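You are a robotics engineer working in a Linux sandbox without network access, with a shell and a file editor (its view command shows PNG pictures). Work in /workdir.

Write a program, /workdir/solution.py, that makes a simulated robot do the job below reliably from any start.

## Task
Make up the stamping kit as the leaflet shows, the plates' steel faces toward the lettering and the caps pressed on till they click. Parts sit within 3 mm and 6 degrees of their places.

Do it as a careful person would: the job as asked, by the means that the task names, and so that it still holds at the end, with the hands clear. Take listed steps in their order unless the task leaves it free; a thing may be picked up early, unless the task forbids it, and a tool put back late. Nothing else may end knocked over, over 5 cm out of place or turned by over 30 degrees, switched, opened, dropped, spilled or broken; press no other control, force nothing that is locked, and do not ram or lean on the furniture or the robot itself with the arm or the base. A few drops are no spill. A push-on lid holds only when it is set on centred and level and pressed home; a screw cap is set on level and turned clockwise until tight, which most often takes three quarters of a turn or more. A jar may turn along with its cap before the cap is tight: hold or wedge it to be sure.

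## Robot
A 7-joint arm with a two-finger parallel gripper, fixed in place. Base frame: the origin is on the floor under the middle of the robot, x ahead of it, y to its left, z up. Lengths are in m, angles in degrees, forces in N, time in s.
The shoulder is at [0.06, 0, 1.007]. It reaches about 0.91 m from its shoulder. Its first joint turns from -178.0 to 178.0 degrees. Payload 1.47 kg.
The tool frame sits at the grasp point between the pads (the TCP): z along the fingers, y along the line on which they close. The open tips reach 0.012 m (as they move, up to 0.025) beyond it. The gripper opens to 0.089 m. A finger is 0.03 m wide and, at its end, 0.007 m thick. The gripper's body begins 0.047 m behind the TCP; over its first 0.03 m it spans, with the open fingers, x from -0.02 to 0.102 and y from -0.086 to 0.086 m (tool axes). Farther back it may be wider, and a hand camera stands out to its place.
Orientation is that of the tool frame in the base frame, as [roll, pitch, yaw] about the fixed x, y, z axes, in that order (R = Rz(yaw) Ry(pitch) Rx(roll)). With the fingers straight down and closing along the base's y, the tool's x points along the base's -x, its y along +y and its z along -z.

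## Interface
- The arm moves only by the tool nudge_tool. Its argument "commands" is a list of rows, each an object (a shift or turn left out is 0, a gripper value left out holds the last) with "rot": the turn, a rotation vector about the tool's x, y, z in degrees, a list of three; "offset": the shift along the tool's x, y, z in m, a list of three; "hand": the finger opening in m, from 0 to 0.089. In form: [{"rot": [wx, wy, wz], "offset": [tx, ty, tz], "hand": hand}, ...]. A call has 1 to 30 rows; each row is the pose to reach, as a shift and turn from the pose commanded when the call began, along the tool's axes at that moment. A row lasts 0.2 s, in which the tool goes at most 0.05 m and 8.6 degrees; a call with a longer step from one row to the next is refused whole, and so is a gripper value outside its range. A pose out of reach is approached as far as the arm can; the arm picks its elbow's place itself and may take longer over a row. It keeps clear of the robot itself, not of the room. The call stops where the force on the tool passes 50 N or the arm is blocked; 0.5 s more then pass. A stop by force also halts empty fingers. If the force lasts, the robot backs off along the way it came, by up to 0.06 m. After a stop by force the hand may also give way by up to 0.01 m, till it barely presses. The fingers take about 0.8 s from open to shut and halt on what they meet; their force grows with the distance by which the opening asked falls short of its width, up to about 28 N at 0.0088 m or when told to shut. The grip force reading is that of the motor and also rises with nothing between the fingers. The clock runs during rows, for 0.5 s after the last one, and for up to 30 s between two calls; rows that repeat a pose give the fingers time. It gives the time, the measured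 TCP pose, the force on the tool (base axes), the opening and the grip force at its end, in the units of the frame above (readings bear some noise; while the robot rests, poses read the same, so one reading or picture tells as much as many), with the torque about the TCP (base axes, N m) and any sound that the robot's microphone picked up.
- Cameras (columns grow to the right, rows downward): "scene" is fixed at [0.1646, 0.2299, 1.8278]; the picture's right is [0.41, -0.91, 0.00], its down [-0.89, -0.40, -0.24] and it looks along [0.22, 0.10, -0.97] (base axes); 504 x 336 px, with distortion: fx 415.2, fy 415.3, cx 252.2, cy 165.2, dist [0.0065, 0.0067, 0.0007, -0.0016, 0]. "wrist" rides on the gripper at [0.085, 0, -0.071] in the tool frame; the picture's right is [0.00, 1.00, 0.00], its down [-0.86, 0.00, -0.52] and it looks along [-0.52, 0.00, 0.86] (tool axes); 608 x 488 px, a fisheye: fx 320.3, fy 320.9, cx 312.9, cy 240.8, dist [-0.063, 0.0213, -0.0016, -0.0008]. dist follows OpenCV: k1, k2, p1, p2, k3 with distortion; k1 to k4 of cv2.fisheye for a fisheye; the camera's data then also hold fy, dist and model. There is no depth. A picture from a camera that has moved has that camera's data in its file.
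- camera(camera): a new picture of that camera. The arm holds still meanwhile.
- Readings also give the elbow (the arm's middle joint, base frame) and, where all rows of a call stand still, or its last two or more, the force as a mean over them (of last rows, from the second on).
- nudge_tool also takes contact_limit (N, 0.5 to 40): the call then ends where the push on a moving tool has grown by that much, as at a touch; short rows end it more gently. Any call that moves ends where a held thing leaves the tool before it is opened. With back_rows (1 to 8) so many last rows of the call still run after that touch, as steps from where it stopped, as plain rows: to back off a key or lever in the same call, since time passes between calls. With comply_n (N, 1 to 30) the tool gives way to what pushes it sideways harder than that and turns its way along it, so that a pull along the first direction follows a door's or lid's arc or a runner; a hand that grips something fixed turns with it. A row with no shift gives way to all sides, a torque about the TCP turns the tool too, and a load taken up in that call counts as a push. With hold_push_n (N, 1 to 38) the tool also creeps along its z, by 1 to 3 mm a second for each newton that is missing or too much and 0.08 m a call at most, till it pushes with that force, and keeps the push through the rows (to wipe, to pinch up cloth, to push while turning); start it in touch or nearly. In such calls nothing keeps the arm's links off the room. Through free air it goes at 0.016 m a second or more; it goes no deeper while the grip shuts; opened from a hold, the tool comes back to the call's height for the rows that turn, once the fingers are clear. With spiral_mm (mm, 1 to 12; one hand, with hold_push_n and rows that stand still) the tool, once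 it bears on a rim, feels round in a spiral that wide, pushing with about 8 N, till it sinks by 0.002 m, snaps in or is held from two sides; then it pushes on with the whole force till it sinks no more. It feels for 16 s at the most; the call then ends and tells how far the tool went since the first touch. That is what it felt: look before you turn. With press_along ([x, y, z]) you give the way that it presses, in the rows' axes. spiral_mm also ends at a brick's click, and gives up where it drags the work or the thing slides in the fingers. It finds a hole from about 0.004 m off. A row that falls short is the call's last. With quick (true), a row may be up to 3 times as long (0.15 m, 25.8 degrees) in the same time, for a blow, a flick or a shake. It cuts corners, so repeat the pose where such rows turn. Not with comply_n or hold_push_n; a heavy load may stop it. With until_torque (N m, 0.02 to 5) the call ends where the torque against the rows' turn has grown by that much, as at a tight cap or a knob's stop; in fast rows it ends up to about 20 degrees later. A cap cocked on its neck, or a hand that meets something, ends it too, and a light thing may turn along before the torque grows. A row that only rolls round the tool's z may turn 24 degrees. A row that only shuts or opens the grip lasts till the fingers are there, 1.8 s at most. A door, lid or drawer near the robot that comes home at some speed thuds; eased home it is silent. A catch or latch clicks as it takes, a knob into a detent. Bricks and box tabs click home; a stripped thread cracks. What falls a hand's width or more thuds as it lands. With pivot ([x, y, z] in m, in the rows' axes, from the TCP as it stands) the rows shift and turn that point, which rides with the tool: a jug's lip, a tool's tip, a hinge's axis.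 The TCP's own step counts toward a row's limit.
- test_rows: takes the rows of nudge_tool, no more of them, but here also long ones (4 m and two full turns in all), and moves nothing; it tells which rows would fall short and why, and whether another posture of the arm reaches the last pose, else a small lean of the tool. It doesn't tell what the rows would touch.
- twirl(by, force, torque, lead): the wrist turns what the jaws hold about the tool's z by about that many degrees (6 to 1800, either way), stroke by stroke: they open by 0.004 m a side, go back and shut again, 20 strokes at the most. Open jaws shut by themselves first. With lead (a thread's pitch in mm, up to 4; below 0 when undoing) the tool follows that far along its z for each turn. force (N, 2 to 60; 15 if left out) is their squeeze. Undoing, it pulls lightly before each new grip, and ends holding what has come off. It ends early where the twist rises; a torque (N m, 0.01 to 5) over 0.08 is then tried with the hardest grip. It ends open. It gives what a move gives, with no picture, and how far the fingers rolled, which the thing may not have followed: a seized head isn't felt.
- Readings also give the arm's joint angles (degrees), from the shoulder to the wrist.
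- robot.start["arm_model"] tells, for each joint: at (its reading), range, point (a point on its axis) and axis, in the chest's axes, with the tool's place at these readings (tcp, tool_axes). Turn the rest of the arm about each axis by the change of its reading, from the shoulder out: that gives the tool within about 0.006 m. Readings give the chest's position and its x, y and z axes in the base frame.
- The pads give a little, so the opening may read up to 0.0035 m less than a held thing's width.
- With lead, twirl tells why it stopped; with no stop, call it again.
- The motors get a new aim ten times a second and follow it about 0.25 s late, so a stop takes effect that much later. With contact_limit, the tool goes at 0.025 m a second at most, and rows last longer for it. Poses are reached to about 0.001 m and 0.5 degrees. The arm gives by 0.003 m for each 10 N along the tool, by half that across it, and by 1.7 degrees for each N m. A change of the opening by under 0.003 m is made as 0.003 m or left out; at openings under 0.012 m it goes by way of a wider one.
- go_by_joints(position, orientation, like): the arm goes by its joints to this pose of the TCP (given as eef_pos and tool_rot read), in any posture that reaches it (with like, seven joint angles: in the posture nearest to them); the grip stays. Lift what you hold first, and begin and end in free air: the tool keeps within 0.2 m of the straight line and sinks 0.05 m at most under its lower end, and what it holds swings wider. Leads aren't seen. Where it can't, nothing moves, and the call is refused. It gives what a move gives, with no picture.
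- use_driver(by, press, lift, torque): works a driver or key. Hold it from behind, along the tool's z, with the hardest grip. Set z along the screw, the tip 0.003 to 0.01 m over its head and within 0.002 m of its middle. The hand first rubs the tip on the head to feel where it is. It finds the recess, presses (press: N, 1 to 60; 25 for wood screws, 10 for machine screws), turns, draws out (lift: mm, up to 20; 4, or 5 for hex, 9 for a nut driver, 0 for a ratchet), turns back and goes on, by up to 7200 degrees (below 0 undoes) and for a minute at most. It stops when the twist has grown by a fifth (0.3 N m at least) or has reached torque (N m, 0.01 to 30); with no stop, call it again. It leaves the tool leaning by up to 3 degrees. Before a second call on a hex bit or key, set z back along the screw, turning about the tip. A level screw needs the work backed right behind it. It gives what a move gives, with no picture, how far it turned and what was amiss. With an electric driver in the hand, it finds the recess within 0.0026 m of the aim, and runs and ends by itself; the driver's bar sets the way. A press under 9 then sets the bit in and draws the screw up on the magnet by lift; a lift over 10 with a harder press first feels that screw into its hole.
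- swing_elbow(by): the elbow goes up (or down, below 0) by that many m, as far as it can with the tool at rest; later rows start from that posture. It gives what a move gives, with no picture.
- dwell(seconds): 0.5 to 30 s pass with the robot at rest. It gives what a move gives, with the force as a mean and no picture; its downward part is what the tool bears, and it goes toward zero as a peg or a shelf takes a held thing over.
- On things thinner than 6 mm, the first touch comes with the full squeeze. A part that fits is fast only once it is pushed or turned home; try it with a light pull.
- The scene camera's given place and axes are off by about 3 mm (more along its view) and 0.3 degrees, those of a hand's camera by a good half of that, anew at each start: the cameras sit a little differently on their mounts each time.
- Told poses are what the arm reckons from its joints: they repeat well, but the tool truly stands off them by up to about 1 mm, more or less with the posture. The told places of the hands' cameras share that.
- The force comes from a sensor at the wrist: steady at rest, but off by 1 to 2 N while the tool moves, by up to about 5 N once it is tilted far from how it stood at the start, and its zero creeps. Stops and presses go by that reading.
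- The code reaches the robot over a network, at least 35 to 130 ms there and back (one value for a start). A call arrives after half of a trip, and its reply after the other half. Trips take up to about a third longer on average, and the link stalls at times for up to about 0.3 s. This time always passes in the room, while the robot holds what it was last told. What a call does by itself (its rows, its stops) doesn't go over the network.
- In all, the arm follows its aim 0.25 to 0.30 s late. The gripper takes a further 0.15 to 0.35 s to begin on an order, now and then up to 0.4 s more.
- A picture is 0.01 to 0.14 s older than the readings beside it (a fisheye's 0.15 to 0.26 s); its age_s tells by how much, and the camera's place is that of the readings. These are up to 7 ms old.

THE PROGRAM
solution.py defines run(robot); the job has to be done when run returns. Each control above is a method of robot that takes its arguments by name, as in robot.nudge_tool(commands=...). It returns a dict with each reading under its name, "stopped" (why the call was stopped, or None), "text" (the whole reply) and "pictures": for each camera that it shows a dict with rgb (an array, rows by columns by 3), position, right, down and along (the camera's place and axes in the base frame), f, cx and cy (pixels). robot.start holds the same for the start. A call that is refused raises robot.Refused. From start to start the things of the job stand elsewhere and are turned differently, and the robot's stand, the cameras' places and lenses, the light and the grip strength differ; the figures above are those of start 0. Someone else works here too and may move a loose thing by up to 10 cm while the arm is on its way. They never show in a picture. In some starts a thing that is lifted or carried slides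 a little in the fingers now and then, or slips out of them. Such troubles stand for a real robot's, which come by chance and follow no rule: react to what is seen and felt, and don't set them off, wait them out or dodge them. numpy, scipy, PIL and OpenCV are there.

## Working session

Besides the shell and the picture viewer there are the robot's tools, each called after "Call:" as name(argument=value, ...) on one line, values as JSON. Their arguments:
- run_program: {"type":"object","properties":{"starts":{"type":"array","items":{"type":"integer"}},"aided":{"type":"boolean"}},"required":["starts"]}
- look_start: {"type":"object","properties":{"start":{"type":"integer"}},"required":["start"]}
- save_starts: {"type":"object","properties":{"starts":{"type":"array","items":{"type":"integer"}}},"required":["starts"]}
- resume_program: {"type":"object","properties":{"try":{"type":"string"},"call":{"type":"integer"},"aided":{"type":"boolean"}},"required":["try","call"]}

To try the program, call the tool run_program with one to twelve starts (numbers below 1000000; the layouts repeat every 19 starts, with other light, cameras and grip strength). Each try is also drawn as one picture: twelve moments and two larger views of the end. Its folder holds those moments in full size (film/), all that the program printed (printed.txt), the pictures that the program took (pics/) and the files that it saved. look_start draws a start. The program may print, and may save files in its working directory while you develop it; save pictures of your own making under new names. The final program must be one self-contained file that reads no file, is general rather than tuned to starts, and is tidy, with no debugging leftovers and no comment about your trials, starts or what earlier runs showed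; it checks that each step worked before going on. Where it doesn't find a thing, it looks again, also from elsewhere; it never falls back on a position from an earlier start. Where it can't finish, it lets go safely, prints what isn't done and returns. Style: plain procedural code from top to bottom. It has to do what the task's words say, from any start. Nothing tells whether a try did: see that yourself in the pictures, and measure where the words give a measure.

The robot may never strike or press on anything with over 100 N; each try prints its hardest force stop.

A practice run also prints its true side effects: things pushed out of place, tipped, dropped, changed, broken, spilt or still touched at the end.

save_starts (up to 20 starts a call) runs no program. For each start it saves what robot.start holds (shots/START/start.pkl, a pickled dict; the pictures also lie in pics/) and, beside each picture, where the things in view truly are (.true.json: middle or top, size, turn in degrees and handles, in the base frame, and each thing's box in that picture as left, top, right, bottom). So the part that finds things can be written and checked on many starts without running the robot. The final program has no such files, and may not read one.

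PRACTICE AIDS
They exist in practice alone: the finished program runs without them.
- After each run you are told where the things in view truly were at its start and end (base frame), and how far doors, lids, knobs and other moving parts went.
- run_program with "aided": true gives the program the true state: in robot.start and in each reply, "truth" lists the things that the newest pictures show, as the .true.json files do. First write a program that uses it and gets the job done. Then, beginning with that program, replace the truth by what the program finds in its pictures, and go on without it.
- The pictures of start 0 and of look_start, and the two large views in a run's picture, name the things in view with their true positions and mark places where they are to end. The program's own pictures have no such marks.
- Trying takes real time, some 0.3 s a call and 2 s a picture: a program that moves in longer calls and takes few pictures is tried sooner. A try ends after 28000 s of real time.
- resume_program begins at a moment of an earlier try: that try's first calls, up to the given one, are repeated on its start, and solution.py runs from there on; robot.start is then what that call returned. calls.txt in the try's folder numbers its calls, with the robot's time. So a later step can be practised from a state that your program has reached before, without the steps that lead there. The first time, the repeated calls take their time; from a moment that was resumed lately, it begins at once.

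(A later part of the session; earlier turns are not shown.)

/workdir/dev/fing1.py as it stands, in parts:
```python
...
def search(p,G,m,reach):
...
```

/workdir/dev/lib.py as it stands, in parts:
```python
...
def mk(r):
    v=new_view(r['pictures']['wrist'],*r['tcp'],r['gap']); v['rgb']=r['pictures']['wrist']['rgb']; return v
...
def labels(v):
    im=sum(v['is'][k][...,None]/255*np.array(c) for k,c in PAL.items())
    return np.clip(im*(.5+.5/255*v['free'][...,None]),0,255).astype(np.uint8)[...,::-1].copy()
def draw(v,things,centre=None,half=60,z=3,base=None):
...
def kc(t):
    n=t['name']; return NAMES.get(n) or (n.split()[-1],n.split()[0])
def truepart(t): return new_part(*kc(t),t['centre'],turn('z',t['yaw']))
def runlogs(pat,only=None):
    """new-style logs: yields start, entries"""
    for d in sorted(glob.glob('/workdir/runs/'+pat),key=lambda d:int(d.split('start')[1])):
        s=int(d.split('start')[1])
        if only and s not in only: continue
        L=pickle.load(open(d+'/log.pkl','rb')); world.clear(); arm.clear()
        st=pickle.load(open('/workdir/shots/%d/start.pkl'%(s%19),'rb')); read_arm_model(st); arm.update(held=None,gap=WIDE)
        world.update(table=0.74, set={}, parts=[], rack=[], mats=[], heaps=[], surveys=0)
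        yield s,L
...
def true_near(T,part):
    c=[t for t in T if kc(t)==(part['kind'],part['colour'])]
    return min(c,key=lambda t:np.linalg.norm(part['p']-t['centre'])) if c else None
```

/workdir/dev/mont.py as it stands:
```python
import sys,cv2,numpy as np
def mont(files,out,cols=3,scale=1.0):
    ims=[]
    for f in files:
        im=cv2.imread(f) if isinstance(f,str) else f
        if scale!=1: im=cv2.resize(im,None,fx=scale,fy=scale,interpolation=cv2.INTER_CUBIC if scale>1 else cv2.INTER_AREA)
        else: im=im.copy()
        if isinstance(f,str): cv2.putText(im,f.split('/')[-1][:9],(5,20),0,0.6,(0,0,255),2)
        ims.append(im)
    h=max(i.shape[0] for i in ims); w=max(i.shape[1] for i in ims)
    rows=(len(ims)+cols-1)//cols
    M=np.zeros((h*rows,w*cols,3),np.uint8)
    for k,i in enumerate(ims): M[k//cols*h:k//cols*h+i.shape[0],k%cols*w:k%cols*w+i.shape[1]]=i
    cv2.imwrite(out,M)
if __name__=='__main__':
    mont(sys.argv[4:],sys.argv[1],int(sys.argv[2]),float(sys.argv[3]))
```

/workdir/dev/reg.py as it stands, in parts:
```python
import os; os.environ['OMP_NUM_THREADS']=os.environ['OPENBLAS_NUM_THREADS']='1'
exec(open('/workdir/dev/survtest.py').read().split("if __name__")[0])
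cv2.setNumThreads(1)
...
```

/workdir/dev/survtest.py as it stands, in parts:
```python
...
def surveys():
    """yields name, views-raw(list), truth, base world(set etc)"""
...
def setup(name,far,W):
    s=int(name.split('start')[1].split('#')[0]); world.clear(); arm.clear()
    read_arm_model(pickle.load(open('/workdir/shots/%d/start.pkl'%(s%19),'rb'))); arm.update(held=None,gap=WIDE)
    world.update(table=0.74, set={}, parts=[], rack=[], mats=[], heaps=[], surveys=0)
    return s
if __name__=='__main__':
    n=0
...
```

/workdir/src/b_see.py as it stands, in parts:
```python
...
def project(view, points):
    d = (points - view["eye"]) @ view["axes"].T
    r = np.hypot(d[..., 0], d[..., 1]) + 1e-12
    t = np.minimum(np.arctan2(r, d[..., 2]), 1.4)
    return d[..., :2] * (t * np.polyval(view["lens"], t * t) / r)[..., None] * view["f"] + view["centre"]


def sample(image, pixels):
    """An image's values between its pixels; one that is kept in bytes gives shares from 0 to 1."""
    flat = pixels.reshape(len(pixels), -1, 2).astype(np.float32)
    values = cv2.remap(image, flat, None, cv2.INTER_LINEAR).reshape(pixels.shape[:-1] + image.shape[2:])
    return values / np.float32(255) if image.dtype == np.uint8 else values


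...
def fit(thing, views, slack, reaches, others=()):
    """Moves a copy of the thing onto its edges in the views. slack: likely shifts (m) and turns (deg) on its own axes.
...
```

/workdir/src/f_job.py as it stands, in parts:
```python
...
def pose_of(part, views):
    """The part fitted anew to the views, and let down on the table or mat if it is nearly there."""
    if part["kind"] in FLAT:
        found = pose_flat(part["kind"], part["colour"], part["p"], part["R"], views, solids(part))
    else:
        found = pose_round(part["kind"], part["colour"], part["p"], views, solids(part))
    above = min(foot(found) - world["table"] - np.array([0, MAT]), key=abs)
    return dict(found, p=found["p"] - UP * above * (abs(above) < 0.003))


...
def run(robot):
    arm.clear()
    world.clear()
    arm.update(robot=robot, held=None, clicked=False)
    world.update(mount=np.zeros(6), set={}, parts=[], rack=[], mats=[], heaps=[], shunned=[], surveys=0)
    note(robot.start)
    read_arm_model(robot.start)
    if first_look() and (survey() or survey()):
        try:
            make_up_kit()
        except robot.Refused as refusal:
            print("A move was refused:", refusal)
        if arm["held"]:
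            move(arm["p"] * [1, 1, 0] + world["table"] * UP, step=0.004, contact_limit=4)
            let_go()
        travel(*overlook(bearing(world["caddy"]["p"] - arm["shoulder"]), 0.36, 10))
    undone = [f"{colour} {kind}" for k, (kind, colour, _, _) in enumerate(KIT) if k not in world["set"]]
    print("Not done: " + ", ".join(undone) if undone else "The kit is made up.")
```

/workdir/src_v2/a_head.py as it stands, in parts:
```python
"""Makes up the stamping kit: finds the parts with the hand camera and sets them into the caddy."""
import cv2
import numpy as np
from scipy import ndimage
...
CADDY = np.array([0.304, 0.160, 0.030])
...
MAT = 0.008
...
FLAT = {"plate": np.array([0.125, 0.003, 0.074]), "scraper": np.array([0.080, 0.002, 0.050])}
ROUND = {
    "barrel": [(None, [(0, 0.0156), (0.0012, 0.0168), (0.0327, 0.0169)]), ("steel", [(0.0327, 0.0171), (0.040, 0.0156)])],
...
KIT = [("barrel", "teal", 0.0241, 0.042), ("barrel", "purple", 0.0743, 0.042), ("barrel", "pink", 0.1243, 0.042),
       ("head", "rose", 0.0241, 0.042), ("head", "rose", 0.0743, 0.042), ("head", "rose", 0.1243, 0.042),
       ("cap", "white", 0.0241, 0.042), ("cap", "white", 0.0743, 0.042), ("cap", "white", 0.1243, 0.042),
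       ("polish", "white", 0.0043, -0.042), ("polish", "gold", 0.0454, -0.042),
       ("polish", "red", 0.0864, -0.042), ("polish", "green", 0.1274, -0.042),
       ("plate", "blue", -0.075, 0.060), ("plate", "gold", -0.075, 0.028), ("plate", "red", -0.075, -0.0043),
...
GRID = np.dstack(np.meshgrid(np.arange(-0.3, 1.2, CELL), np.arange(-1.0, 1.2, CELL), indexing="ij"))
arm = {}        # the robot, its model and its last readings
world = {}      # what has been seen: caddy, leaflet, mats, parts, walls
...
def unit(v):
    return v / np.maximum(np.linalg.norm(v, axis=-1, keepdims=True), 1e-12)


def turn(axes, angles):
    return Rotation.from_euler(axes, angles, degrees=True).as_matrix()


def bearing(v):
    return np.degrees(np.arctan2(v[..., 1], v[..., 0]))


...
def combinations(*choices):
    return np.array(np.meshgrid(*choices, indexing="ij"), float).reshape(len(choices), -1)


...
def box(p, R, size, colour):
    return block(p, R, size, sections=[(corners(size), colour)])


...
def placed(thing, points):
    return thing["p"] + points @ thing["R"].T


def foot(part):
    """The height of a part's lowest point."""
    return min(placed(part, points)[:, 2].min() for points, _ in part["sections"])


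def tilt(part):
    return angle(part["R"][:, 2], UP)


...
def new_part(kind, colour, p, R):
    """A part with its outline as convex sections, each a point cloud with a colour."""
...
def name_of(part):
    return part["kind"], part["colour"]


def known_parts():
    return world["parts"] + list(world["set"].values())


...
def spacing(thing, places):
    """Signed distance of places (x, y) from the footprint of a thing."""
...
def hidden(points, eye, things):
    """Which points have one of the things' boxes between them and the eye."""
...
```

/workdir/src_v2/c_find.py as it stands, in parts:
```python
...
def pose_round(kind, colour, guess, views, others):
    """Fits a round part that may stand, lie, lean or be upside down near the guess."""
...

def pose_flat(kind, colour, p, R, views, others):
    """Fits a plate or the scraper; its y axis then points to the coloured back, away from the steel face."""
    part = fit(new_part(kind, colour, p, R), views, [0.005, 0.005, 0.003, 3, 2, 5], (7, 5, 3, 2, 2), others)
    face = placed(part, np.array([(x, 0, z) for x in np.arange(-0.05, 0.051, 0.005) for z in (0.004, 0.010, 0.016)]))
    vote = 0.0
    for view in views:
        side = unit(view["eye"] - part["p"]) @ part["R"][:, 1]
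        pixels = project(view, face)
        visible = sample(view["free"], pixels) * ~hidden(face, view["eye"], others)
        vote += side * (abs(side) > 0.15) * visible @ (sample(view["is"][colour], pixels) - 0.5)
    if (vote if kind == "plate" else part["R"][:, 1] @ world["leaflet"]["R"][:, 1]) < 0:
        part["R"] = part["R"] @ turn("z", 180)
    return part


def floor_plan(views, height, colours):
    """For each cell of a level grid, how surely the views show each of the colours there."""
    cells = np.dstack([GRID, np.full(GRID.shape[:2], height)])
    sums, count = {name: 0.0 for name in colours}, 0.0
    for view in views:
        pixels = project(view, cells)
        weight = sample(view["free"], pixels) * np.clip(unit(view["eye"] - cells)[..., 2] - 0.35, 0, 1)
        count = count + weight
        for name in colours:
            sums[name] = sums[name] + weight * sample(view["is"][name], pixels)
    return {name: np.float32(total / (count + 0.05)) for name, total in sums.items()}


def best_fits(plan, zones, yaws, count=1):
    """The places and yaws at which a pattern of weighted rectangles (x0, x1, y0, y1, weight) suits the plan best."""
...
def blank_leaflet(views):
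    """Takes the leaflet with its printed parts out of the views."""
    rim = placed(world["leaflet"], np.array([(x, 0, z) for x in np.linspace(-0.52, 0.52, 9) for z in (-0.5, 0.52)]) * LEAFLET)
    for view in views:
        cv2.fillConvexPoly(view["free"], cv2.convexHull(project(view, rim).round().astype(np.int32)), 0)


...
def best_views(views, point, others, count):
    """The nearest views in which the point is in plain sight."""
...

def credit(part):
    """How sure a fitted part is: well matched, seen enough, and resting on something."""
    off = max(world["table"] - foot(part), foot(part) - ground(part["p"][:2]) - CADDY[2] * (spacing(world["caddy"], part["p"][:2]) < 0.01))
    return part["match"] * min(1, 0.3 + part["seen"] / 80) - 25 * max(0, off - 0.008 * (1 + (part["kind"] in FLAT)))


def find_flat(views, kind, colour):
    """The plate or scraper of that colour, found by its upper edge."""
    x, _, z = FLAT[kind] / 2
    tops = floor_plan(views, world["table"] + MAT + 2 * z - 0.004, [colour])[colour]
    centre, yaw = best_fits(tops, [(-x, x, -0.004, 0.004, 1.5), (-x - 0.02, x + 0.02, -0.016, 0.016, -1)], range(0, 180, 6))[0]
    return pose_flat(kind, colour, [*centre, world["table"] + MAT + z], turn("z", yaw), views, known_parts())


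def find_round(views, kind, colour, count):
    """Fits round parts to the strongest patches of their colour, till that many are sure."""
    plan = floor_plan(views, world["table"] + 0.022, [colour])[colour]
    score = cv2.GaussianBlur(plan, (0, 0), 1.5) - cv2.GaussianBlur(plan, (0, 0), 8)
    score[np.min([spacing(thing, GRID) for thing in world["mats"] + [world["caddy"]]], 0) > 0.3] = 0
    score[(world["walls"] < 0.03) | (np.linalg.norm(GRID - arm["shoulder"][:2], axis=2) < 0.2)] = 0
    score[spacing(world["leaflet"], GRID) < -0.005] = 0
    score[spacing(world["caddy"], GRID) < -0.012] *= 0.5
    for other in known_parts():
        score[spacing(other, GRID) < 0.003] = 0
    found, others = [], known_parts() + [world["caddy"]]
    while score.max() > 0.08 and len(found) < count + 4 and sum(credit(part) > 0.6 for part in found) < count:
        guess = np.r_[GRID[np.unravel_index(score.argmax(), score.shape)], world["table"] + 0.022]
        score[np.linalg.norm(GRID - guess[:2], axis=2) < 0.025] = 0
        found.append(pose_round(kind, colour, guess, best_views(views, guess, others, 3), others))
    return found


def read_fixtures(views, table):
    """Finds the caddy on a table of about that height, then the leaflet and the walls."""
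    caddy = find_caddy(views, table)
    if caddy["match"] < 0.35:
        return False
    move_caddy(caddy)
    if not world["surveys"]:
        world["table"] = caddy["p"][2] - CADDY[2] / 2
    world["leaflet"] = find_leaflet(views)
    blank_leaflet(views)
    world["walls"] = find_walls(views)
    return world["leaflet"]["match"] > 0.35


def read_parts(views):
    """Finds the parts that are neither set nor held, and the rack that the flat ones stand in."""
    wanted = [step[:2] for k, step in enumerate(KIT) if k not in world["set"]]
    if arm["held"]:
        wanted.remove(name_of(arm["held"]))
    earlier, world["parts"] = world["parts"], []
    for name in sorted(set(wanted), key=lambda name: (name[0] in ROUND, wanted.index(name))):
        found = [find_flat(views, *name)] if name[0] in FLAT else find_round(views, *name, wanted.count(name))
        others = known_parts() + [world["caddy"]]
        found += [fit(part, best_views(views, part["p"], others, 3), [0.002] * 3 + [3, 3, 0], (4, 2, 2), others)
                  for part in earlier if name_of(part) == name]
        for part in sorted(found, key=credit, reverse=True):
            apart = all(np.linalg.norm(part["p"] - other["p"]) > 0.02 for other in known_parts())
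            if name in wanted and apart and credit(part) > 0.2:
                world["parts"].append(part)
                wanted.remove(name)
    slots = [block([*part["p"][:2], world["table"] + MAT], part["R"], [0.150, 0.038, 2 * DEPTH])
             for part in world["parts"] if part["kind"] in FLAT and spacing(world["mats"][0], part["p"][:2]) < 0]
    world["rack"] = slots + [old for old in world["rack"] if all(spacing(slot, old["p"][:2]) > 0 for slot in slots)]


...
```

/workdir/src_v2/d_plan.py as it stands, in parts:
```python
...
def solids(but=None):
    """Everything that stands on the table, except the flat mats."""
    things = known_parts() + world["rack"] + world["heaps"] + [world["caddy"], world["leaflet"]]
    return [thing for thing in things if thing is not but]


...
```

Call:
run_program(starts=[16,22,14], aided=true)

```text
start 16: the program ran to its end; ended at 505 s after 249 calls; force stops 0; side effects: kit plate red on the floor; picture: runs/019_start16/film.png
truly, at the start (base frame, m): stamping caddy middle [0.524, 0.271, 0.755], turned 57.0 degrees; teal stamper barrel middle [0.793, 0.115, 0.768], turned -45.0 degrees; silicone head middle [0.636, 0.082, 0.761], turned 7.0 degrees; purple stamper barrel middle [0.836, 0.072, 0.768], turned -45.0 degrees; silicone head middle [0.674, 0.019, 0.761], turned 32.0 degrees; pink stamper barrel middle [0.751, 0.157, 0.768], turned -45.0 degrees; silicone head middle [0.748, -0.016, 0.761], turned -45.0 degrees; white mini polish middle [0.428, 0.384, 0.769], turned 58.0 degrees; gold mini polish middle [0.23, 0.458, 0.777], turned -42.0 degrees; red mini polish middle [0.333, 0.366, 0.777], turned -42.0 degrees; green mini polish middle [0.264, 0.427, 0.777], turned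 -42.0 degrees; blue backed plate middle [0.36, 0.499, 0.785], turned -42.0 degrees; yellow backed plate middle [0.405, 0.55, 0.785], turned -42.0 degrees; red backed plate middle [0.382, 0.524, 0.785], turned -42.0 degrees; plain scraper middle [0.337, 0.474, 0.773], turned -42.0 degrees; stamper cap middle [0.707, 0.113, 0.762], turned -45.0 degrees
truly, at the end (base frame, m): stamping caddy middle [0.524, 0.271, 0.755], turned 57.0 degrees; teal stamper barrel middle [0.793, 0.115, 0.768], turned -45.0 degrees; silicone head middle [0.636, 0.082, 0.761], turned 7.0 degrees; purple stamper barrel middle [0.836, 0.072, 0.768], turned -45.0 degrees; silicone head middle [0.674, 0.019, 0.761], turned 32.0 degrees; pink stamper barrel middle [0.751, 0.157, 0.768], turned -45.0 degrees; silicone head middle [0.748, -0.016, 0.761], turned -45.0 degrees; white mini polish middle [0.428, 0.384, 0.769], turned 58.0 degrees; gold mini polish middle [0.23, 0.458, 0.777], turned -42.0 degrees; red mini polish middle [0.333, 0.366, 0.777], turned -42.0 degrees; green mini polish middle [0.264, 0.427, 0.777], turned -42.0 degrees; blue backed plate middle [0.207, 0.598, 0.741], turned 28.0 degrees; yellow backed plate middle [0.499, 0.214, 0.771], turned 57.0 degrees; red backed plate middle [0.429, -0.107, 0.001], turned -162.0 degrees; plain scraper middle [0.213, 0.752, 0.741], turned 122.0 degrees; stamper cap middle [0.707, 0.113, 0.762], turned -45.0 degrees
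laid 13 table [0.208, 0.599, 0.741] 90 28.0
laid 14 caddy [0.499, 0.214, 0.771] 90 57.0
laid 15 table [0.429, -0.107, 0.001] 90 -162.0
laid 16 table [0.213, 0.752, 0.741] 90 122.0
no pinch 14 45
pinch 13 30 0 dz 0.8 gap 0.0741 0.0741 0.0741 Fz -0.5 lift 39 err [-1.9  0.8  0.7]
no pinch 13 45
no pinch 15 45
no pinch 16 30
no pinch 16 45
S17 HEARD(thud, thud) S14
cpu 53 real 425 sim 505 calls 249 pics 58

start 22: the program ran to its end; ended at 507 s after 261 calls; force stops 0; side effects: none; picture: runs/019_start22/film.png
truly, at the start (base frame, m): stamping caddy middle [0.448, -0.115, 0.755], turned 32.0 degrees; teal stamper barrel middle [0.56, -0.389, 0.768], turned -49.0 degrees; silicone head middle [0.418, -0.32, 0.761], turned -90.0 degrees; purple stamper barrel middle [0.578, -0.471, 0.768], turned 86.0 degrees; silicone head middle [0.386, -0.39, 0.761], turned 107.0 degrees; pink stamper barrel middle [0.542, -0.32, 0.768], turned -90.0 degrees; silicone head middle [0.383, -0.449, 0.761], turned -94.0 degrees; white mini polish middle [0.489, 0.047, 0.753], turned 3.0 degrees; gold mini polish middle [0.372, 0.272, 0.777], turned 105.0 degrees; red mini polish middle [0.412, 0.15, 0.777], turned 86.0 degrees; green mini polish middle [0.403, 0.21, 0.777], turned -87.0 degrees; blue backed plate middle [0.521, 0.194, 0.785], turned -87.0 degrees; yellow backed plate middle [0.589, 0.198, 0.785], turned -87.0 degrees; red backed plate middle [0.555, 0.196, 0.785], turned -87.0 degrees; plain scraper middle [0.488, 0.192, 0.773], turned -87.0 degrees; stamper cap middle [0.48, -0.32, 0.762], turned -90.0 degrees
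truly, at the end (base frame, m): stamping caddy middle [0.448, -0.115, 0.755], turned 32.0 degrees; teal stamper barrel middle [0.56, -0.389, 0.768], turned -49.0 degrees; silicone head middle [0.418, -0.32, 0.761], turned -90.0 degrees; purple stamper barrel middle [0.578, -0.471, 0.768], turned 86.0 degrees; silicone head middle [0.386, -0.39, 0.761], turned 107.0 degrees; pink stamper barrel middle [0.542, -0.32, 0.768], turned -90.0 degrees; silicone head middle [0.383, -0.449, 0.761], turned -94.0 degrees; white mini polish middle [0.489, 0.047, 0.753], turned 3.0 degrees; gold mini polish middle [0.372, 0.272, 0.777], turned 105.0 degrees; red mini polish middle [0.412, 0.15, 0.777], turned 86.0 degrees; green mini polish middle [0.403, 0.21, 0.777], turned -87.0 degrees; blue backed plate middle [0.455, 0.396, 0.741], turned 73.0 degrees; yellow backed plate middle [0.402, -0.153, 0.771], turned 31.0 degrees; red backed plate middle [0.353, 0.035, 0.741], turned 13.0 degrees; plain scraper middle [0.572, -0.232, 0.741], turned 22.0 degrees; stamper cap middle [0.48, -0.32, 0.762], turned -90.0 degrees
laid 13 table [0.455, 0.396, 0.741] 90 73.0
laid 14 caddy [0.402, -0.153, 0.771] 90 31.0
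laid 15 table [0.353, 0.035, 0.741] 90 13.0
laid 16 table [0.572, -0.232, 0.741] 90 22.0
pinch 14 45 0 dz -0.1 gap 0.0741 0.0741 0.0741 Fz 2.6 lift 39 err [-0.8  0.1  0.7]
no pinch 13 30
no pinch 13 45
no pinch 15 45
no pinch 16 30
no pinch 16 45
S17 swing S15
cpu 55 real 430 sim 507 calls 261 pics 61

start 14: the program ran to its end; ended at 476 s after 259 calls; force stops 0; side effects: none; picture: runs/019_start14/film.png
truly, at the start (base frame, m): stamping caddy middle [0.39, 0.355, 0.755], turned -45.0 degrees; teal stamper barrel middle [0.657, 0.181, 0.768], turned -46.0 degrees; silicone head middle [0.484, 0.188, 0.753], turned 47.0 degrees; purple stamper barrel middle [0.698, 0.138, 0.768], turned -46.0 degrees; silicone head middle [0.567, 0.095, 0.761], turned -46.0 degrees; pink stamper barrel middle [0.618, 0.248, 0.768], turned 15.0 degrees; silicone head middle [0.621, 0.062, 0.761], turned 52.0 degrees; white mini polish middle [0.172, 0.48, 0.777], turned 42.0 degrees; gold mini polish middle [0.106, 0.573, 0.777], turned 9.0 degrees; red mini polish middle [0.233, 0.467, 0.777], turned 82.0 degrees; green mini polish middle [0.129, 0.501, 0.777], turned -45.0 degrees; blue backed plate middle [0.228, 0.567, 0.785], turned -45.0 degrees; yellow backed plate middle [0.276, 0.615, 0.785], turned -45.0 degrees; red backed plate middle [0.252, 0.591, 0.785], turned -45.0 degrees; plain scraper middle [0.204, 0.543, 0.773], turned -45.0 degrees; stamper cap middle [0.57, 0.181, 0.762], turned -46.0 degrees
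truly, at the end (base frame, m): stamping caddy middle [0.39, 0.355, 0.755], turned -45.0 degrees; silicone head middle [0.484, 0.188, 0.753], turned 47.0 degrees; purple stamper barrel middle [0.698, 0.138, 0.768], turned -46.0 degrees; silicone head middle [0.567, 0.095, 0.761], turned -46.0 degrees; white mini polish middle [0.172, 0.48, 0.777], turned 42.0 degrees; gold mini polish middle [0.106, 0.573, 0.777], turned 9.0 degrees; red mini polish middle [0.232, 0.467, 0.777], turned 82.0 degrees; green mini polish middle [0.129, 0.501, 0.777], turned -45.0 degrees; blue backed plate middle [0.057, 0.715, 0.741], turned -103.0 degrees; yellow backed plate middle [0.349, 0.402, 0.771], turned 131.0 degrees; red backed plate middle [0.621, -0.084, 0.741], turned 116.0 degrees; plain scraper middle [0.033, 0.569, 0.741], turned 48.0 degrees; stamper cap middle [0.57, 0.181, 0.762], turned -46.0 degrees; parts board middle [0.612, 0.138, 0.744], turned -46.0 degrees
laid 13 table [0.057, 0.715, 0.741] 90 -103.0
laid 14 caddy [0.35, 0.402, 0.771] 90 131.0
laid 15 table [0.621, -0.084, 0.741] 90 116.0
laid 16 table [0.033, 0.569, 0.741] 90 48.0
pinch 14 45 0 dz 0.1 gap 0.0739 0.0739 0.0739 Fz 0.5 lift 40 err [ 0.6 -0.   0.2]
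no pinch 13 30
no pinch 13 45
pinch 15 45 0 dz 0.1 gap 0.0739 0.0739 0.0739 Fz -1.5 lift 40 err [ 0.5 -0.3 -0.2]
no pinch 16 30
no pinch 16 45
S17 S17
cpu 43 real 404 sim 476 calls 259 pics 58
```

```bash
cd /workdir && cat > dev/showlay.py <<'E'
exec(open('/workdir/dev/lib.py').read())
ims=[]
for s,L in runlogs('019_*'):
    W=[r for c,r in L if c=='world'][0]; world.update(mount=W['mount'],gain=W['gain'])
    R=[r for c,r in L if c=='look_closely']
    R=[r for r in R if not r['held']]
    row=[];row2=[]
    for k,r in enumerate(R):
        name=KIT[13+min(3,k//3 if s!=16 or k<6 else 3)][:2]
        t=[t for t in r['truth'] if kc(t)==name][0]
        if k%3==2: continue
        v=mk(r); row.append(draw(v,[],np.array(t['centre']),100,1)); row2.append(draw(v,[],np.array(t['centre']),100,1,labels(v)))
    for q in (row,row2): ims.append(np.hstack((q+[0*q[0]]*8)[:8]))
cv2.imwrite('/tmp/a.png',np.vstack(ims))
E
python3 dev/showlay.py
```

```text
(no output)
```

View /tmp/a.png

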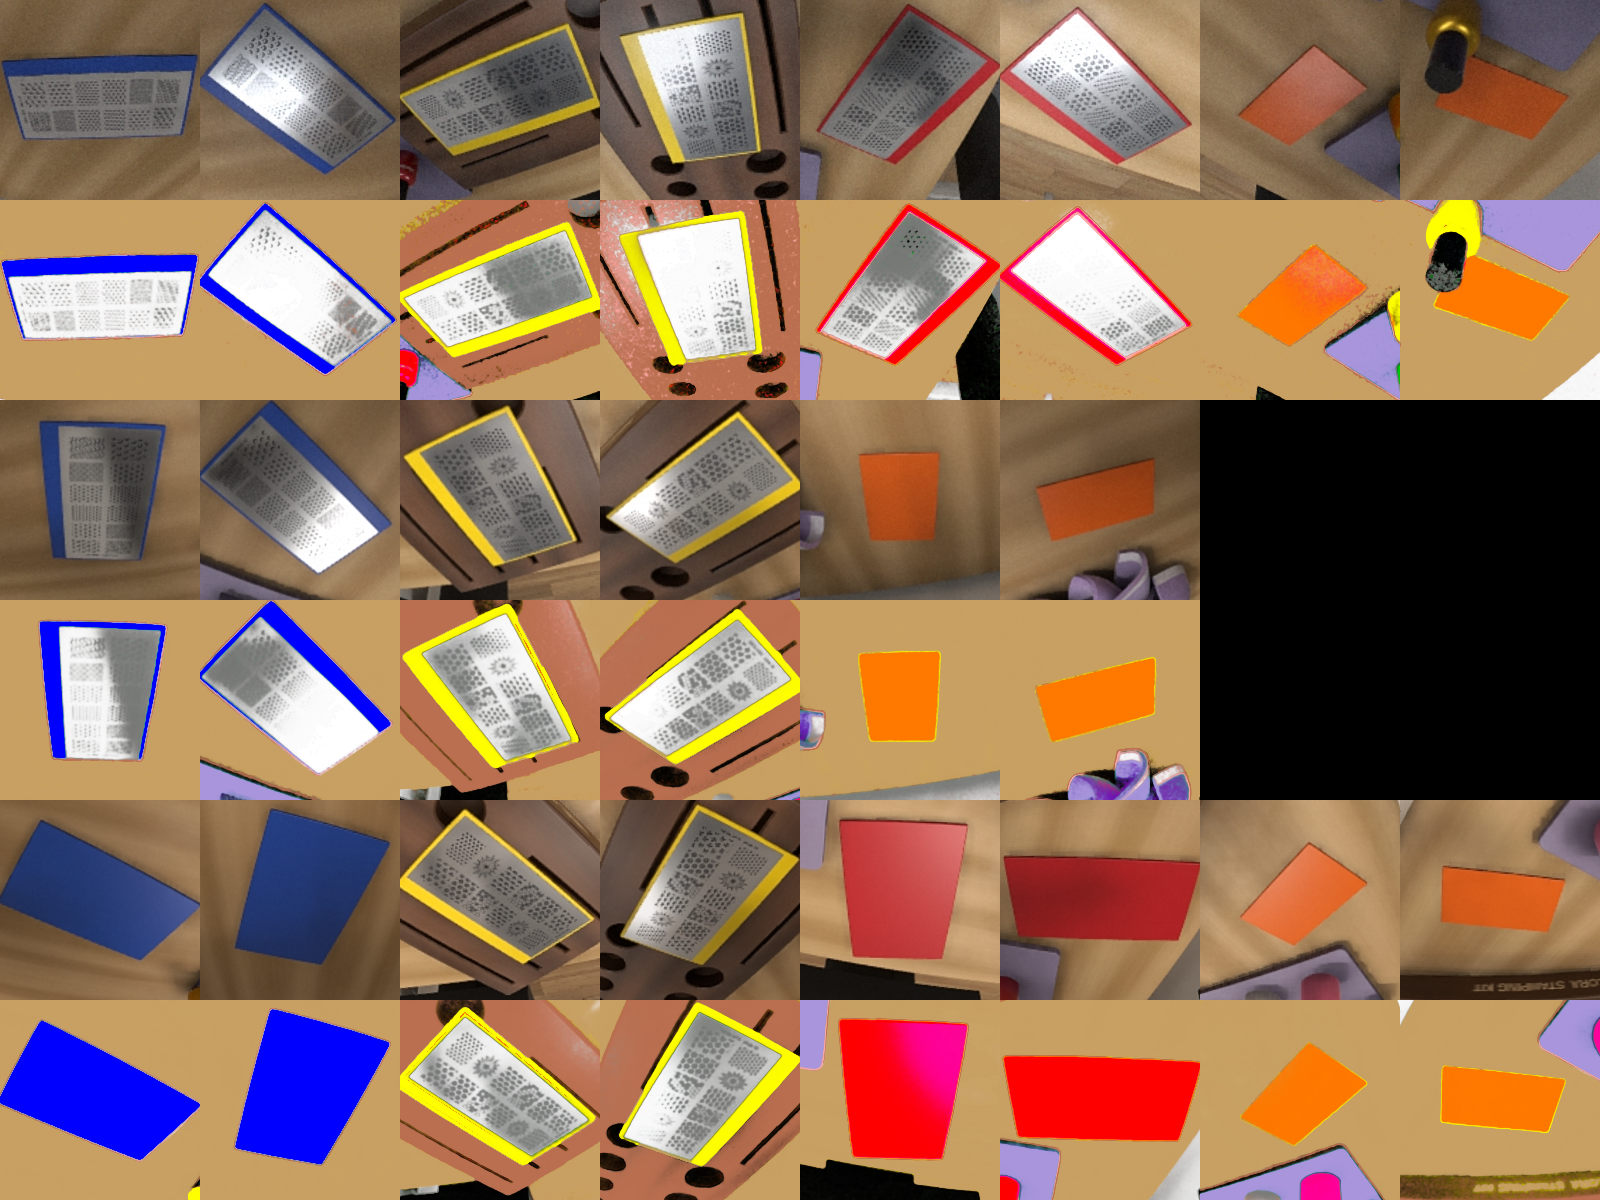

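```bash
cd /workdir && python3 - <<'E'
s=open('src/c_find.py').read()
old=s[s.index("def pose_flat("):s.index("def floor_plan(")]
new='''def likeness(part, points, frames, views, others=()):
    """For poses of a flat part, how much of it the views show there, less what they show of the ground through it."""
    spots = combinations(np.linspace(-0.47, 0.47, 6), [0], (-0.46, -0.2, 0.05, 0.27, 0.43)).T * part["size"]
    cloud, total = points[:, None] + spots @ frames.transpose(0, 2, 1), 0.0
    for view in views:
        pixels, side = project(view, cloud), np.sum(unit(view["eye"] - points) * frames[:, :, 1], 1)
        own, steel, ground, caddy = (sample(view["is"][name], pixels) for name in (part["colour"], "steel", "ground", "caddy"))
        shiny = (side[:, None] < 0) & (spots[:, 2] < part["size"][2] / 2 - BAND) & (part["kind"] == "plate")
        visible = sample(view["free"], pixels) * ~hidden(cloud.reshape(-1, 3), view["eye"], others).reshape(own.shape)
        total += abs(side) * np.mean(visible * (np.where(shiny, 0.5 * steel - own, 1.5 * own) - ground - caddy), 1)
    return total / len(views)


def search_flat(part, seeds, views):
    """The pose of a flat part that may lie or lean in any way at one of the seeds, by narrowing down random tries."""
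    random = np.random.default_rng(0)
    frames = Rotation.from_quat(random.normal(size=(24000, 4))).as_matrix()
    points = random.choice(seeds, 24000) + (frames @ (random.uniform(-0.6, 0.6, (24000, 3, 1)) * part["size"][:, None]))[..., 0]
    for spread in np.geomspace(1, 0.1, 9):
        points[:, 2] = np.maximum(points[:, 2], world["table"] + abs(frames[:, 2]) @ part["size"] / 2)
        best = np.repeat(np.argsort(-likeness(part, points, frames, views))[:int(20 + 200 * spread)], 30)
        steps = random.normal(size=(len(best), 6)) * spread * (np.arange(len(best)) % 30 > 0)[:, None]
        points, frames = points[best] + 0.009 * steps[:, :3], frames[best] @ Rotation.from_rotvec(0.2 * steps[:, 3:]).as_matrix()
    return dict(part, p=points[0], R=frames[0])


def pose_flat(part, seeds, views, others):
    """Fits a plate or the scraper where it is thought to be or else at the seeds, and tells its sides apart."""
    tries = [fit(part, views, [0.005, 0.005, 0.003, 3, 2, 5], (7, 5, 3, 2, 2), others)]
    if tries[0]["match"] < 0.65:
        tries.append(fit(search_flat(part, seeds, views), views, [0.004] * 3 + [4] * 3, (5, 3, 2, 2), others))
    rated = []
    for found, liking in zip(tries, (0.03, 0)):
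        frames = found["R"] @ FLIPS
        scores = likeness(part, np.tile(found["p"], (4, 1)), frames, views, others)
        scores += 0.01 * frames[:, 2, 2] + 0.002 * np.sum(frames * part["R"], (1, 2))
        rated.append((scores.max() + 0.3 * found["match"] + liking, dict(found, R=frames[scores.argmax()])))
    return max(rated, key=lambda entry: entry[0])[1]


'''
s=s.replace(old,new)
old=s[s.index("def credit("):s.index("def read_fixtures(")]
new='''def credit(part):
    """How sure a fitted part is: well matched, seen enough, resting on something, and not where close looks found little."""
    rest = ground(part["p"][:2]) + CADDY[2] * (part["kind"] in FLAT or spacing(world["caddy"], part["p"][:2]) < 0.01)
    off = max(world["table"] - foot(part), foot(part) - rest) - 0.008 * (1 + (part["kind"] in FLAT))
    doubts = sum(name == name_of(part) and np.linalg.norm(p - part["p"]) < 0.03 for name, p in world["doubts"])
    return part["match"] * min(1, 0.3 + part["seen"] / 80) - np.clip(25 * off, 0, 1) - 0.12 * doubts


def patches(views, colour, height):
    """The places at that height where a colour stands out from what is round it, the strongest first."""
    plan = floor_plan(views, world["table"] + height, [colour])[colour]
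    score = cv2.GaussianBlur(plan, (0, 0), 1.5) - cv2.GaussianBlur(plan, (0, 0), 8)
    score[np.min([spacing(thing, GRID) for thing in world["mats"] + [world["caddy"]]], 0) > 0.3] = 0
    score[(world["walls"] < 0.03) | (np.linalg.norm(GRID - arm["shoulder"][:2], axis=2) < 0.2)] = 0
    score[spacing(world["leaflet"], GRID) < -0.005] = 0
    score[spacing(world["caddy"], GRID) < -0.012] *= 0.5
    for other in known_parts():
        score[spacing(other, GRID) < 0.003] = 0
    while True:
        guess = np.r_[GRID[np.unravel_index(score.argmax(), score.shape)], world["table"] + height]
        yield guess, score.max()
        score[np.linalg.norm(GRID - guess[:2], axis=2) < 0.025] = 0


def find_flat(views, kind, colour):
    """The plate or scraper of that colour; if it stands in the rack, it is found by its upper edge."""
    x, _, z = FLAT[kind] / 2
    tops = floor_plan(views, world["table"] + MAT + 2 * z - 0.004, [colour])[colour]
    yaws = bearing(world["leaflet"]["R"][:, 0]) + np.arange(-90, 90, 6)
    centre, yaw = best_fits(tops, [(-x, x, -0.004, 0.004, 1.5), (-x - 0.02, x + 0.02, -0.016, 0.016, -1)], yaws)[0]
    seeds = [guess for height in (0.004, 0.03, 0.065) for guess, _ in islice(patches(views, colour, height), 3)]
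    return pose_flat(new_part(kind, colour, [*centre, world["table"] + MAT + z], turn("z", yaw)), seeds, views, known_parts())


def find_round(views, kind, colour, count):
    """Fits round parts to the strongest patches of their colour, till that many are sure."""
    found, others = [], known_parts() + [world["caddy"]]
    for guess, strength in islice(patches(views, colour, 0.022), count + 4 + len(world["doubts"])):
        if strength > 0.08 and sum(credit(part) > 0.6 for part in found) < count:
            found.append(pose_round(kind, colour, guess, best_views(views, guess, others, 3), others))
    return found


'''
s=s.replace(old,new)
s=s.replace('''             for part in world["parts"] if part["kind"] in FLAT and spacing(world["mats"][0], part["p"][:2]) < 0]
''','''             for part in world["parts"] if part["kind"] in FLAT and spacing(world["mats"][0], part["p"][:2]) < 0
             and tilt(part) < 15 and foot(part) < world["table"] + MAT + 0.009]
''')
open('src/c_find.py','w').write(s)
s=open('src/a_head.py').read()
s=s.replace('import cv2\n','from itertools import islice\n\nimport cv2\n',1)
s=s.replace('''ROUND = {''','''BAND = 0.011            # a plate's y axis points to its coloured back; over the steel face there is a coloured band
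FLIPS = np.array([np.diag(signs) for signs in ((1, 1, 1), (-1, -1, 1), (1, -1, -1), (-1, 1, -1))], float)
ROUND = {''',1)
open('src/a_head.py','w').write(s)
s=open('src/f_job.py').read()
s=s.replace('''found = pose_flat(part["kind"], part["colour"], part["p"], part["R"], views, solids(part))''','''found = pose_flat(part, [part["p"]], views, solids(part))''')
s=s.replace("shunned=[], surveys=0","shunned=[], doubts=[], surveys=0")
open('src/f_job.py','w').write(s)
for f in ('dev/lib.py','dev/survtest.py'):
    s=open(f).read().replace("heaps=[], surveys=0","heaps=[], doubts=[], shunned=[], surveys=0"); open(f,'w').write(s)
E
cat > dev/flattest.py <<'E'
import os; os.environ['OMP_NUM_THREADS']=os.environ['OPENBLAS_NUM_THREADS']='1'
exec(open('/workdir/dev/survtest.py').read().split("if __name__")[0])
cv2.setNumThreads(1)
import re,multiprocessing as mp
def rep(p,T):
    t=true_near(T,p); dy=(bearing(p['R'][:,0])-t['yaw']+180)%360-180
    return '%s e%.0f t%.0f/%d dy%.0f m%.2f'%(p['colour'][:3],np.linalg.norm(p['p']-t['centre'])*1e3,tilt(p),t['tilt'],dy,p['match'])
def one(a):
    name,far,near,T,W=a
    if len(W['mount'])!=6: return
    setup(name,far,W); world.update(W); world['parts']=[p for p in W['parts'] if p['kind'] in ROUND and not name.endswith('#0')]; t0=time.process_time()
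    V=[mk(r) for r in far+near[:3]]; blank_leaflet(V); out=[]
    for k in range(13,17):
        if k in world['set']: continue
        p=find_flat(V,*KIT[k][:2]); world['parts'].append(p); out.append(rep(p,T))
    return name+' '+' | '.join(out)+' %.0fs'%(time.process_time()-t0)
jobs=(a for a in surveys() if re.search(sys.argv[1],a[0]) and '#' in a[0])
with mp.Pool(2) as P:
    for o in P.imap(one,jobs):
        if o: print(o,flush=True)
E
time python3 dev/flattest.py '01[89].*#[1-9]|01[89].*#0'
```

```text
018_start0#0 blu e2 t1/0 dy180 m0.47 | gol e1 t1/0 dy180 m0.35 | red e1 t2/0 dy0 m0.55 | ora e3 t4/0 dy0 m0.61 13s
018_start0#1 red e1 t91/90 dy180 m0.82 | ora e2 t10/6 dy2 m0.62 9s
018_start11#0 blu e4 t4/0 dy179 m0.47 | gol e19 t34/0 dy0 m0.37 | red e1 t1/0 dy-0 m0.64 | ora e3 t3/0 dy-1 m0.57 12s
018_start11#1 blu e5 t4/3 dy179 m0.44 | gol e20 t36/0 dy0 m0.38 | red e1 t1/0 dy180 m0.66 | ora e2 t2/0 dy-0 m0.54 14s
018_start12#0 blu e1 t0/0 dy-180 m0.53 | gol e2 t0/0 dy-180 m0.49 | red e1 t1/0 dy0 m0.66 | ora e4 t3/0 dy0 m0.63 11s
018_start14#0 blu e2 t2/0 dy180 m0.50 | gol e1 t0/0 dy0 m0.39 | red e1 t1/0 dy0 m0.57 | ora e2 t3/0 dy0 m0.65 13s
018_start14#1 gol e3 t8/6 dy180 m0.43 | red e25 t45/0 dy-1 m0.50 | ora e3 t3/0 dy0 m0.63 12s
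018_start8#0 blu e1 t0/0 dy0 m0.50 | gol e3 t3/0 dy-0 m0.45 | red e2 t1/0 dy-0 m0.53 | ora e2 t1/0 dy1 m0.51 13s
018_start8#1 red e2 t5/6 dy179 m0.53 | ora e1 t0/0 dy0 m0.51 8s
018_start8#2 ora e2 t20/23 dy-1 m0.64 5s
018_start9#0 blu e1 t0/0 dy180 m0.51 | gol e2 t1/0 dy179 m0.41 | red e1 t2/0 dy-0 m0.60 | ora e3 t3/0 dy-0 m0.61 14s
018_start9#1 ora e0 t0/0 dy-0 m0.84 4s
019_start14#0 blu e2 t2/0 dy180 m0.51 | gol e20 t35/0 dy-2 m0.35 | red e1 t1/0 dy0 m0.65 | ora e2 t3/0 dy0 m0.66 10s
019_start14#1 blu e2 t90/90 dy0 m0.64 | gol e2 t90/90 dy0 m0.64 | red e2 t88/90 dy-0 m0.66 | ora e1 t92/90 dy180 m0.90 15s
019_start16#0 blu e2 t1/0 dy-180 m0.49 | gol e1 t0/0 dy-180 m0.43 | red e0 t2/0 dy1 m0.64 | ora e3 t3/0 dy0 m0.64 13s
019_start16#1 blu e2 t90/90 dy0 m0.59 | gol e2 t91/90 dy180 m0.66 | red e987 t81/90 dy70 m0.07 | ora e2 t91/90 dy180 m0.94 15s
019_start22#0 blu e2 t3/0 dy180 m0.50 | gol e2 t2/0 dy180 m0.50 | red e1 t1/0 dy-180 m0.57 | ora e5 t3/0 dy0 m0.62 13s
019_start22#1 blu e2 t89/90 dy0 m0.93 | gol e2 t90/90 dy-180 m0.72 | red e2 t92/90 dy-180 m0.80 | ora e2 t92/90 dy-180 m0.83 15s
real	1m55.740s
user	3m25.234s
sys	0m5.246s
```

```bash
cd /workdir && cat > dev/t1.py <<'E'
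exec(open('/workdir/dev/survtest.py').read().split("if __name__")[0])
ims=[]
for name,far,near,T,W in surveys():
    if name not in('019_start16#1','019_start22#1','019_start14#1','018_start0#0'): continue
    setup(name,far,W); world.update(W); world['parts']=[]
    V=[mk(r) for r in far+near[:3]]; blank_leaflet(V)
    for k in (13,14):
        p=find_flat(V,*KIT[k][:2]); t=true_near(T,p)
        print(name,k,t['yaw'],bearing(p['R'][:,0]).round(),p['R'][2],likeness(p,np.tile(p['p'],(4,1)),p['R']@FLIPS,V))
        v=best_views(V,p['p'],[],1)[0]; top=box(placed(p,np.array([0,0,.037])),p['R'],[.02,.003,.003],'x')
        ims.append(draw(v,[top],p['p'],90,2))
cv2.imwrite('/tmp/a.png',np.vstack([np.hstack(ims[:4]),np.hstack(ims[4:])]))
E
python3 dev/t1.py
```

```text
018_start0#0 13 -45.0 135.0 [-0.01 -0.01  1.  ] [ 0.03 -0.02 -0.15 -0.01]
018_start0#0 14 -45.0 135.0 [0.   0.02 1.  ] [ 0.02  0.01 -0.09  0.02]
019_start14#1 13 -103.0 -103.0 [ 0. -1.  0.] [ 0.18  0.08  0.09 -0.03]
019_start14#1 14 131.0 131.0 [-0. -1.  0.] [0.37 0.23 0.21 0.  ]
019_start16#1 13 28.0 28.0 [ 0.   -1.    0.01] [ 0.15  0.06  0.04 -0.01]
019_start16#1 14 57.0 -123.0 [-0.    1.   -0.01] [0.26 0.23 0.01 0.22]
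019_start22#1 13 73.0 73.0 [-0.01  1.    0.02] [ 0.61 -0.19 -0.21  0.6 ]
019_start22#1 14 31.0 -149.0 [-0.  1.  0.] [0.27 0.27 0.03 0.22]
```

View /tmp/a.png

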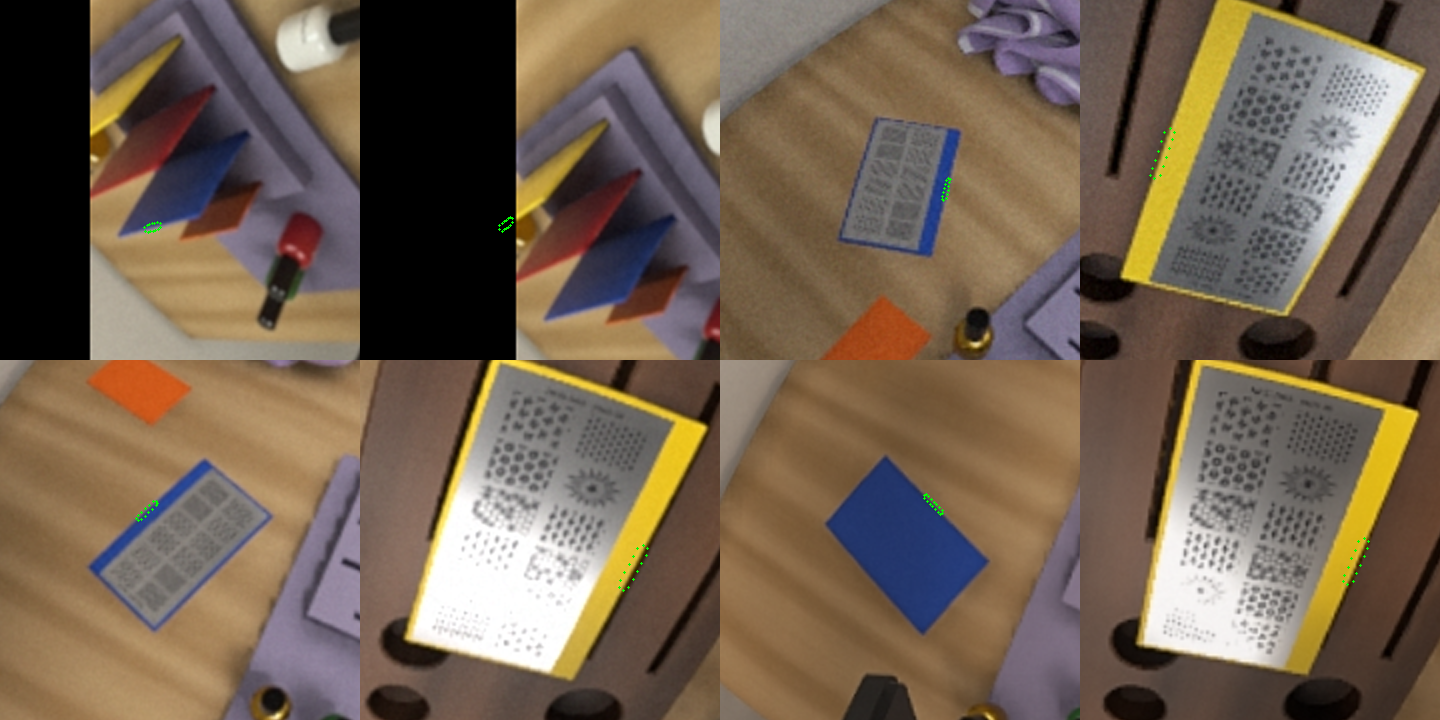

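```bash
cd /workdir && python3 - <<'E'
s=open('src/c_find.py').read()
s=s.replace("np.linspace(-0.47, 0.47, 6), [0], (-0.46, -0.2, 0.05, 0.27, 0.43)","np.linspace(-0.45, 0.45, 6), [0], (-0.42, -0.2, 0.03, 0.24, 0.43)")
s=s.replace("np.where(shiny, 0.5 * steel - own, 1.5 * own) - ground - caddy","np.where(shiny, 0.4 * steel - own, 1.5 * own - 0.4 * steel) - ground - caddy")
old=s[s.index("def pose_flat("):s.index("def floor_plan(")]
new='''def pose_flat(part, seeds, views, others):
    """Fits a plate or the scraper where it is thought to be or else at the seeds, and tells its sides apart."""
    found = fit(part, views, [0.005, 0.005, 0.003, 3, 2, 5], (7, 5, 3, 2, 2), others)
    if found["match"] < 0.6:
        other = fit(search_flat(part, seeds, views), views, [0.004] * 3 + [4] * 3, (5, 3, 2, 2), others)
        found = other if other["match"] > found["match"] + 0.08 else found
    frames = found["R"] @ FLIPS
    scores = likeness(part, np.tile(found["p"], (4, 1)), frames, views, others)
    scores += 0.02 * frames[:, 2, 2] + 0.002 * np.sum(frames * part["R"], (1, 2))
    return dict(found, R=frames[scores.argmax()])


'''
s=s.replace(old,new)
open('src/c_find.py','w').write(s)
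E
cat > dev/examflat.py <<'E'
import os; os.environ['OMP_NUM_THREADS']=os.environ['OPENBLAS_NUM_THREADS']='1'
exec(open('/workdir/dev/lib.py').read())
for s,L in runlogs(sys.argv[1]):
    W=[r for c,r in L if c=='world'][0]; world.update(W); out=[]; group=[]
    for c,r in L+[('',None)]:
        if c.endswith('examine/look_closely'): group.append(r); continue
        if len(group)>1:
            T=group[-1]['truth']; V=[mk(r) for r in group[:2]]
            F=[t for t in T if kc(t)[0] in FLAT]
            miss=lambda t:sum(np.linalg.norm(np.cross(t['centre']-v['eye'],v['axes'][2])) for v in V)
            t=min(F,key=miss)
            if miss(t)<.03 and t['tilt']<10:
                p=truepart(t); o=[truepart(u) for u in F if u is not t]
                f=fit(p,V,[0.005, 0.005, 0.003, 3, 2, 5], (7, 5, 3, 2, 2),o)
                sc=likeness(p,np.tile(f['p'],(4,1)),f['R']@FLIPS,V,o)
                if p['kind']=='plate': out.append('%s m%.2f %s %s'%(p['colour'][:3],f['match'],''.join('+-'[int((v['eye']-p['p'])@p['R'][:,1]<0)] for v in V),(sc[0]-sc[1:]).round(2)))
        group=[]
    print(s,' | '.join(out),flush=True)
E
python3 dev/examflat.py '01[35]_start{77,78,79,80,81,82}' 2>&1 | tail -1;  (python3 dev/examflat.py '013_*' & python3 dev/examflat.py '018_*'; wait); python3 dev/flattest.py '01[89].*#[1-9]|018_start11#0|019_start14#0'
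```

```text
0 blu m0.57 +- [0.26 0.39 0.12] | gol m0.65 -+ [0.49 0.49 0.13] | red m0.57 +- [0.42 0.43 0.13]
8 blu m0.80 ++ [0.67 0.9  0.01] | gol m0.64 +- [0.43 0.45 0.14] | red m0.53 +- [0.42 0.4  0.14] | red m0.51 +- [0.46 0.6  0.14]
9 blu m0.54 +- [0.29 0.42 0.15] | gol m0.62 +- [0.49 0.47 0.1 ] | red m0.53 +- [0.51 0.67 0.11]
11 blu m0.64 ++ [0.64 0.67 0.01]
12 blu m0.83 ++ [0.64 0.86 0.02] | gol m0.64 +- [0.5  0.68 0.13]
14 blu m0.60 +- [0.34 0.46 0.13] | gol m0.66 -+ [0.44 0.46 0.15]
78 blu m0.62 +- [0.32 0.43 0.16] | gol m0.63 -+ [0.48 0.5  0.14] | red m0.57 +- [0.42 0.42 0.13] | gol m0.84 ++ [0.6  0.81 0.07]
79 blu m0.65 ++ [0.62 0.69 0.01] | blu m0.47 -- [0.03 0.02 0.19] | gol m0.59 -+ [0.37 0.38 0.15] | red m0.49 +- [0.39 0.5  0.15] | gol m0.69 -+ [0.37 0.38 0.11]
80 blu m0.76 ++ [0.59 0.82 0.01] | gol m0.70 ++ [0.81 0.81 0.  ] | red m0.70 ++ [ 0.81  0.81 -0.  ] | gol m0.83 ++ [ 0.6   0.84 -0.  ]
81 blu m0.55 +- [0.36 0.45 0.2 ] | gol m0.66 +- [0.44 0.42 0.12] | red m0.57 +- [0.42 0.57 0.12]
86 blu m0.49 +- [0.36 0.48 0.15] | gol m0.69 -+ [0.47 0.48 0.14] | red m0.56 +- [0.41 0.42 0.13] | red m0.48 +- [0.47 0.57 0.18]
89 blu m0.66 +- [0.3  0.44 0.16] | gol m0.63 +- [0.53 0.68 0.1 ] | red m0.69 ++ [0.81 0.81 0.  ] | gol m0.84 ++ [0.55 0.77 0.02]
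018_start0#1 red e1 t89/90 dy-0 m0.82 | ora e2 t10/6 dy2 m0.62 7s
018_start11#0 blu e4 t4/0 dy179 m0.47 | gol e2 t0/0 dy-0 m0.47 | red e1 t1/0 dy-0 m0.52 | ora e3 t3/0 dy-1 m0.57 12s
018_start11#1 blu e5 t4/3 dy179 m0.44 | gol e2 t0/0 dy-0 m0.48 | red e1 t1/0 dy-0 m0.54 | ora e2 t2/0 dy-0 m0.54 14s
018_start14#1 gol e3 t8/6 dy180 m0.43 | red e3 t3/0 dy-180 m0.51 | ora e3 t3/0 dy0 m0.63 10s
018_start8#1 red e2 t5/6 dy-1 m0.53 | ora e1 t0/0 dy0 m0.51 8s
018_start8#2 ora e2 t20/23 dy-1 m0.64 4s
018_start9#1 ora e0 t0/0 dy-0 m0.84 4s
019_start14#0 blu e2 t2/0 dy180 m0.51 | gol e1 t0/0 dy0 m0.40 | red e1 t1/0 dy0 m0.58 | ora e2 t3/0 dy0 m0.66 11s
019_start14#1 blu e2 t90/90 dy0 m0.64 | gol e2 t90/90 dy0 m0.64 | red e2 t88/90 dy-0 m0.66 | ora e1 t88/90 dy180 m0.90 14s
019_start16#1 blu e2 t90/90 dy0 m0.59 | gol e2 t91/90 dy-0 m0.67 | red e898 t7/90 dy-79 m0.06 | ora e2 t91/90 dy180 m0.94 15s
019_start22#1 blu e2 t89/90 dy0 m0.93 | gol e2 t90/90 dy0 m0.72 | red e2 t92/90 dy-180 m0.81 | ora e2 t92/90 dy-180 m0.83 15s
```

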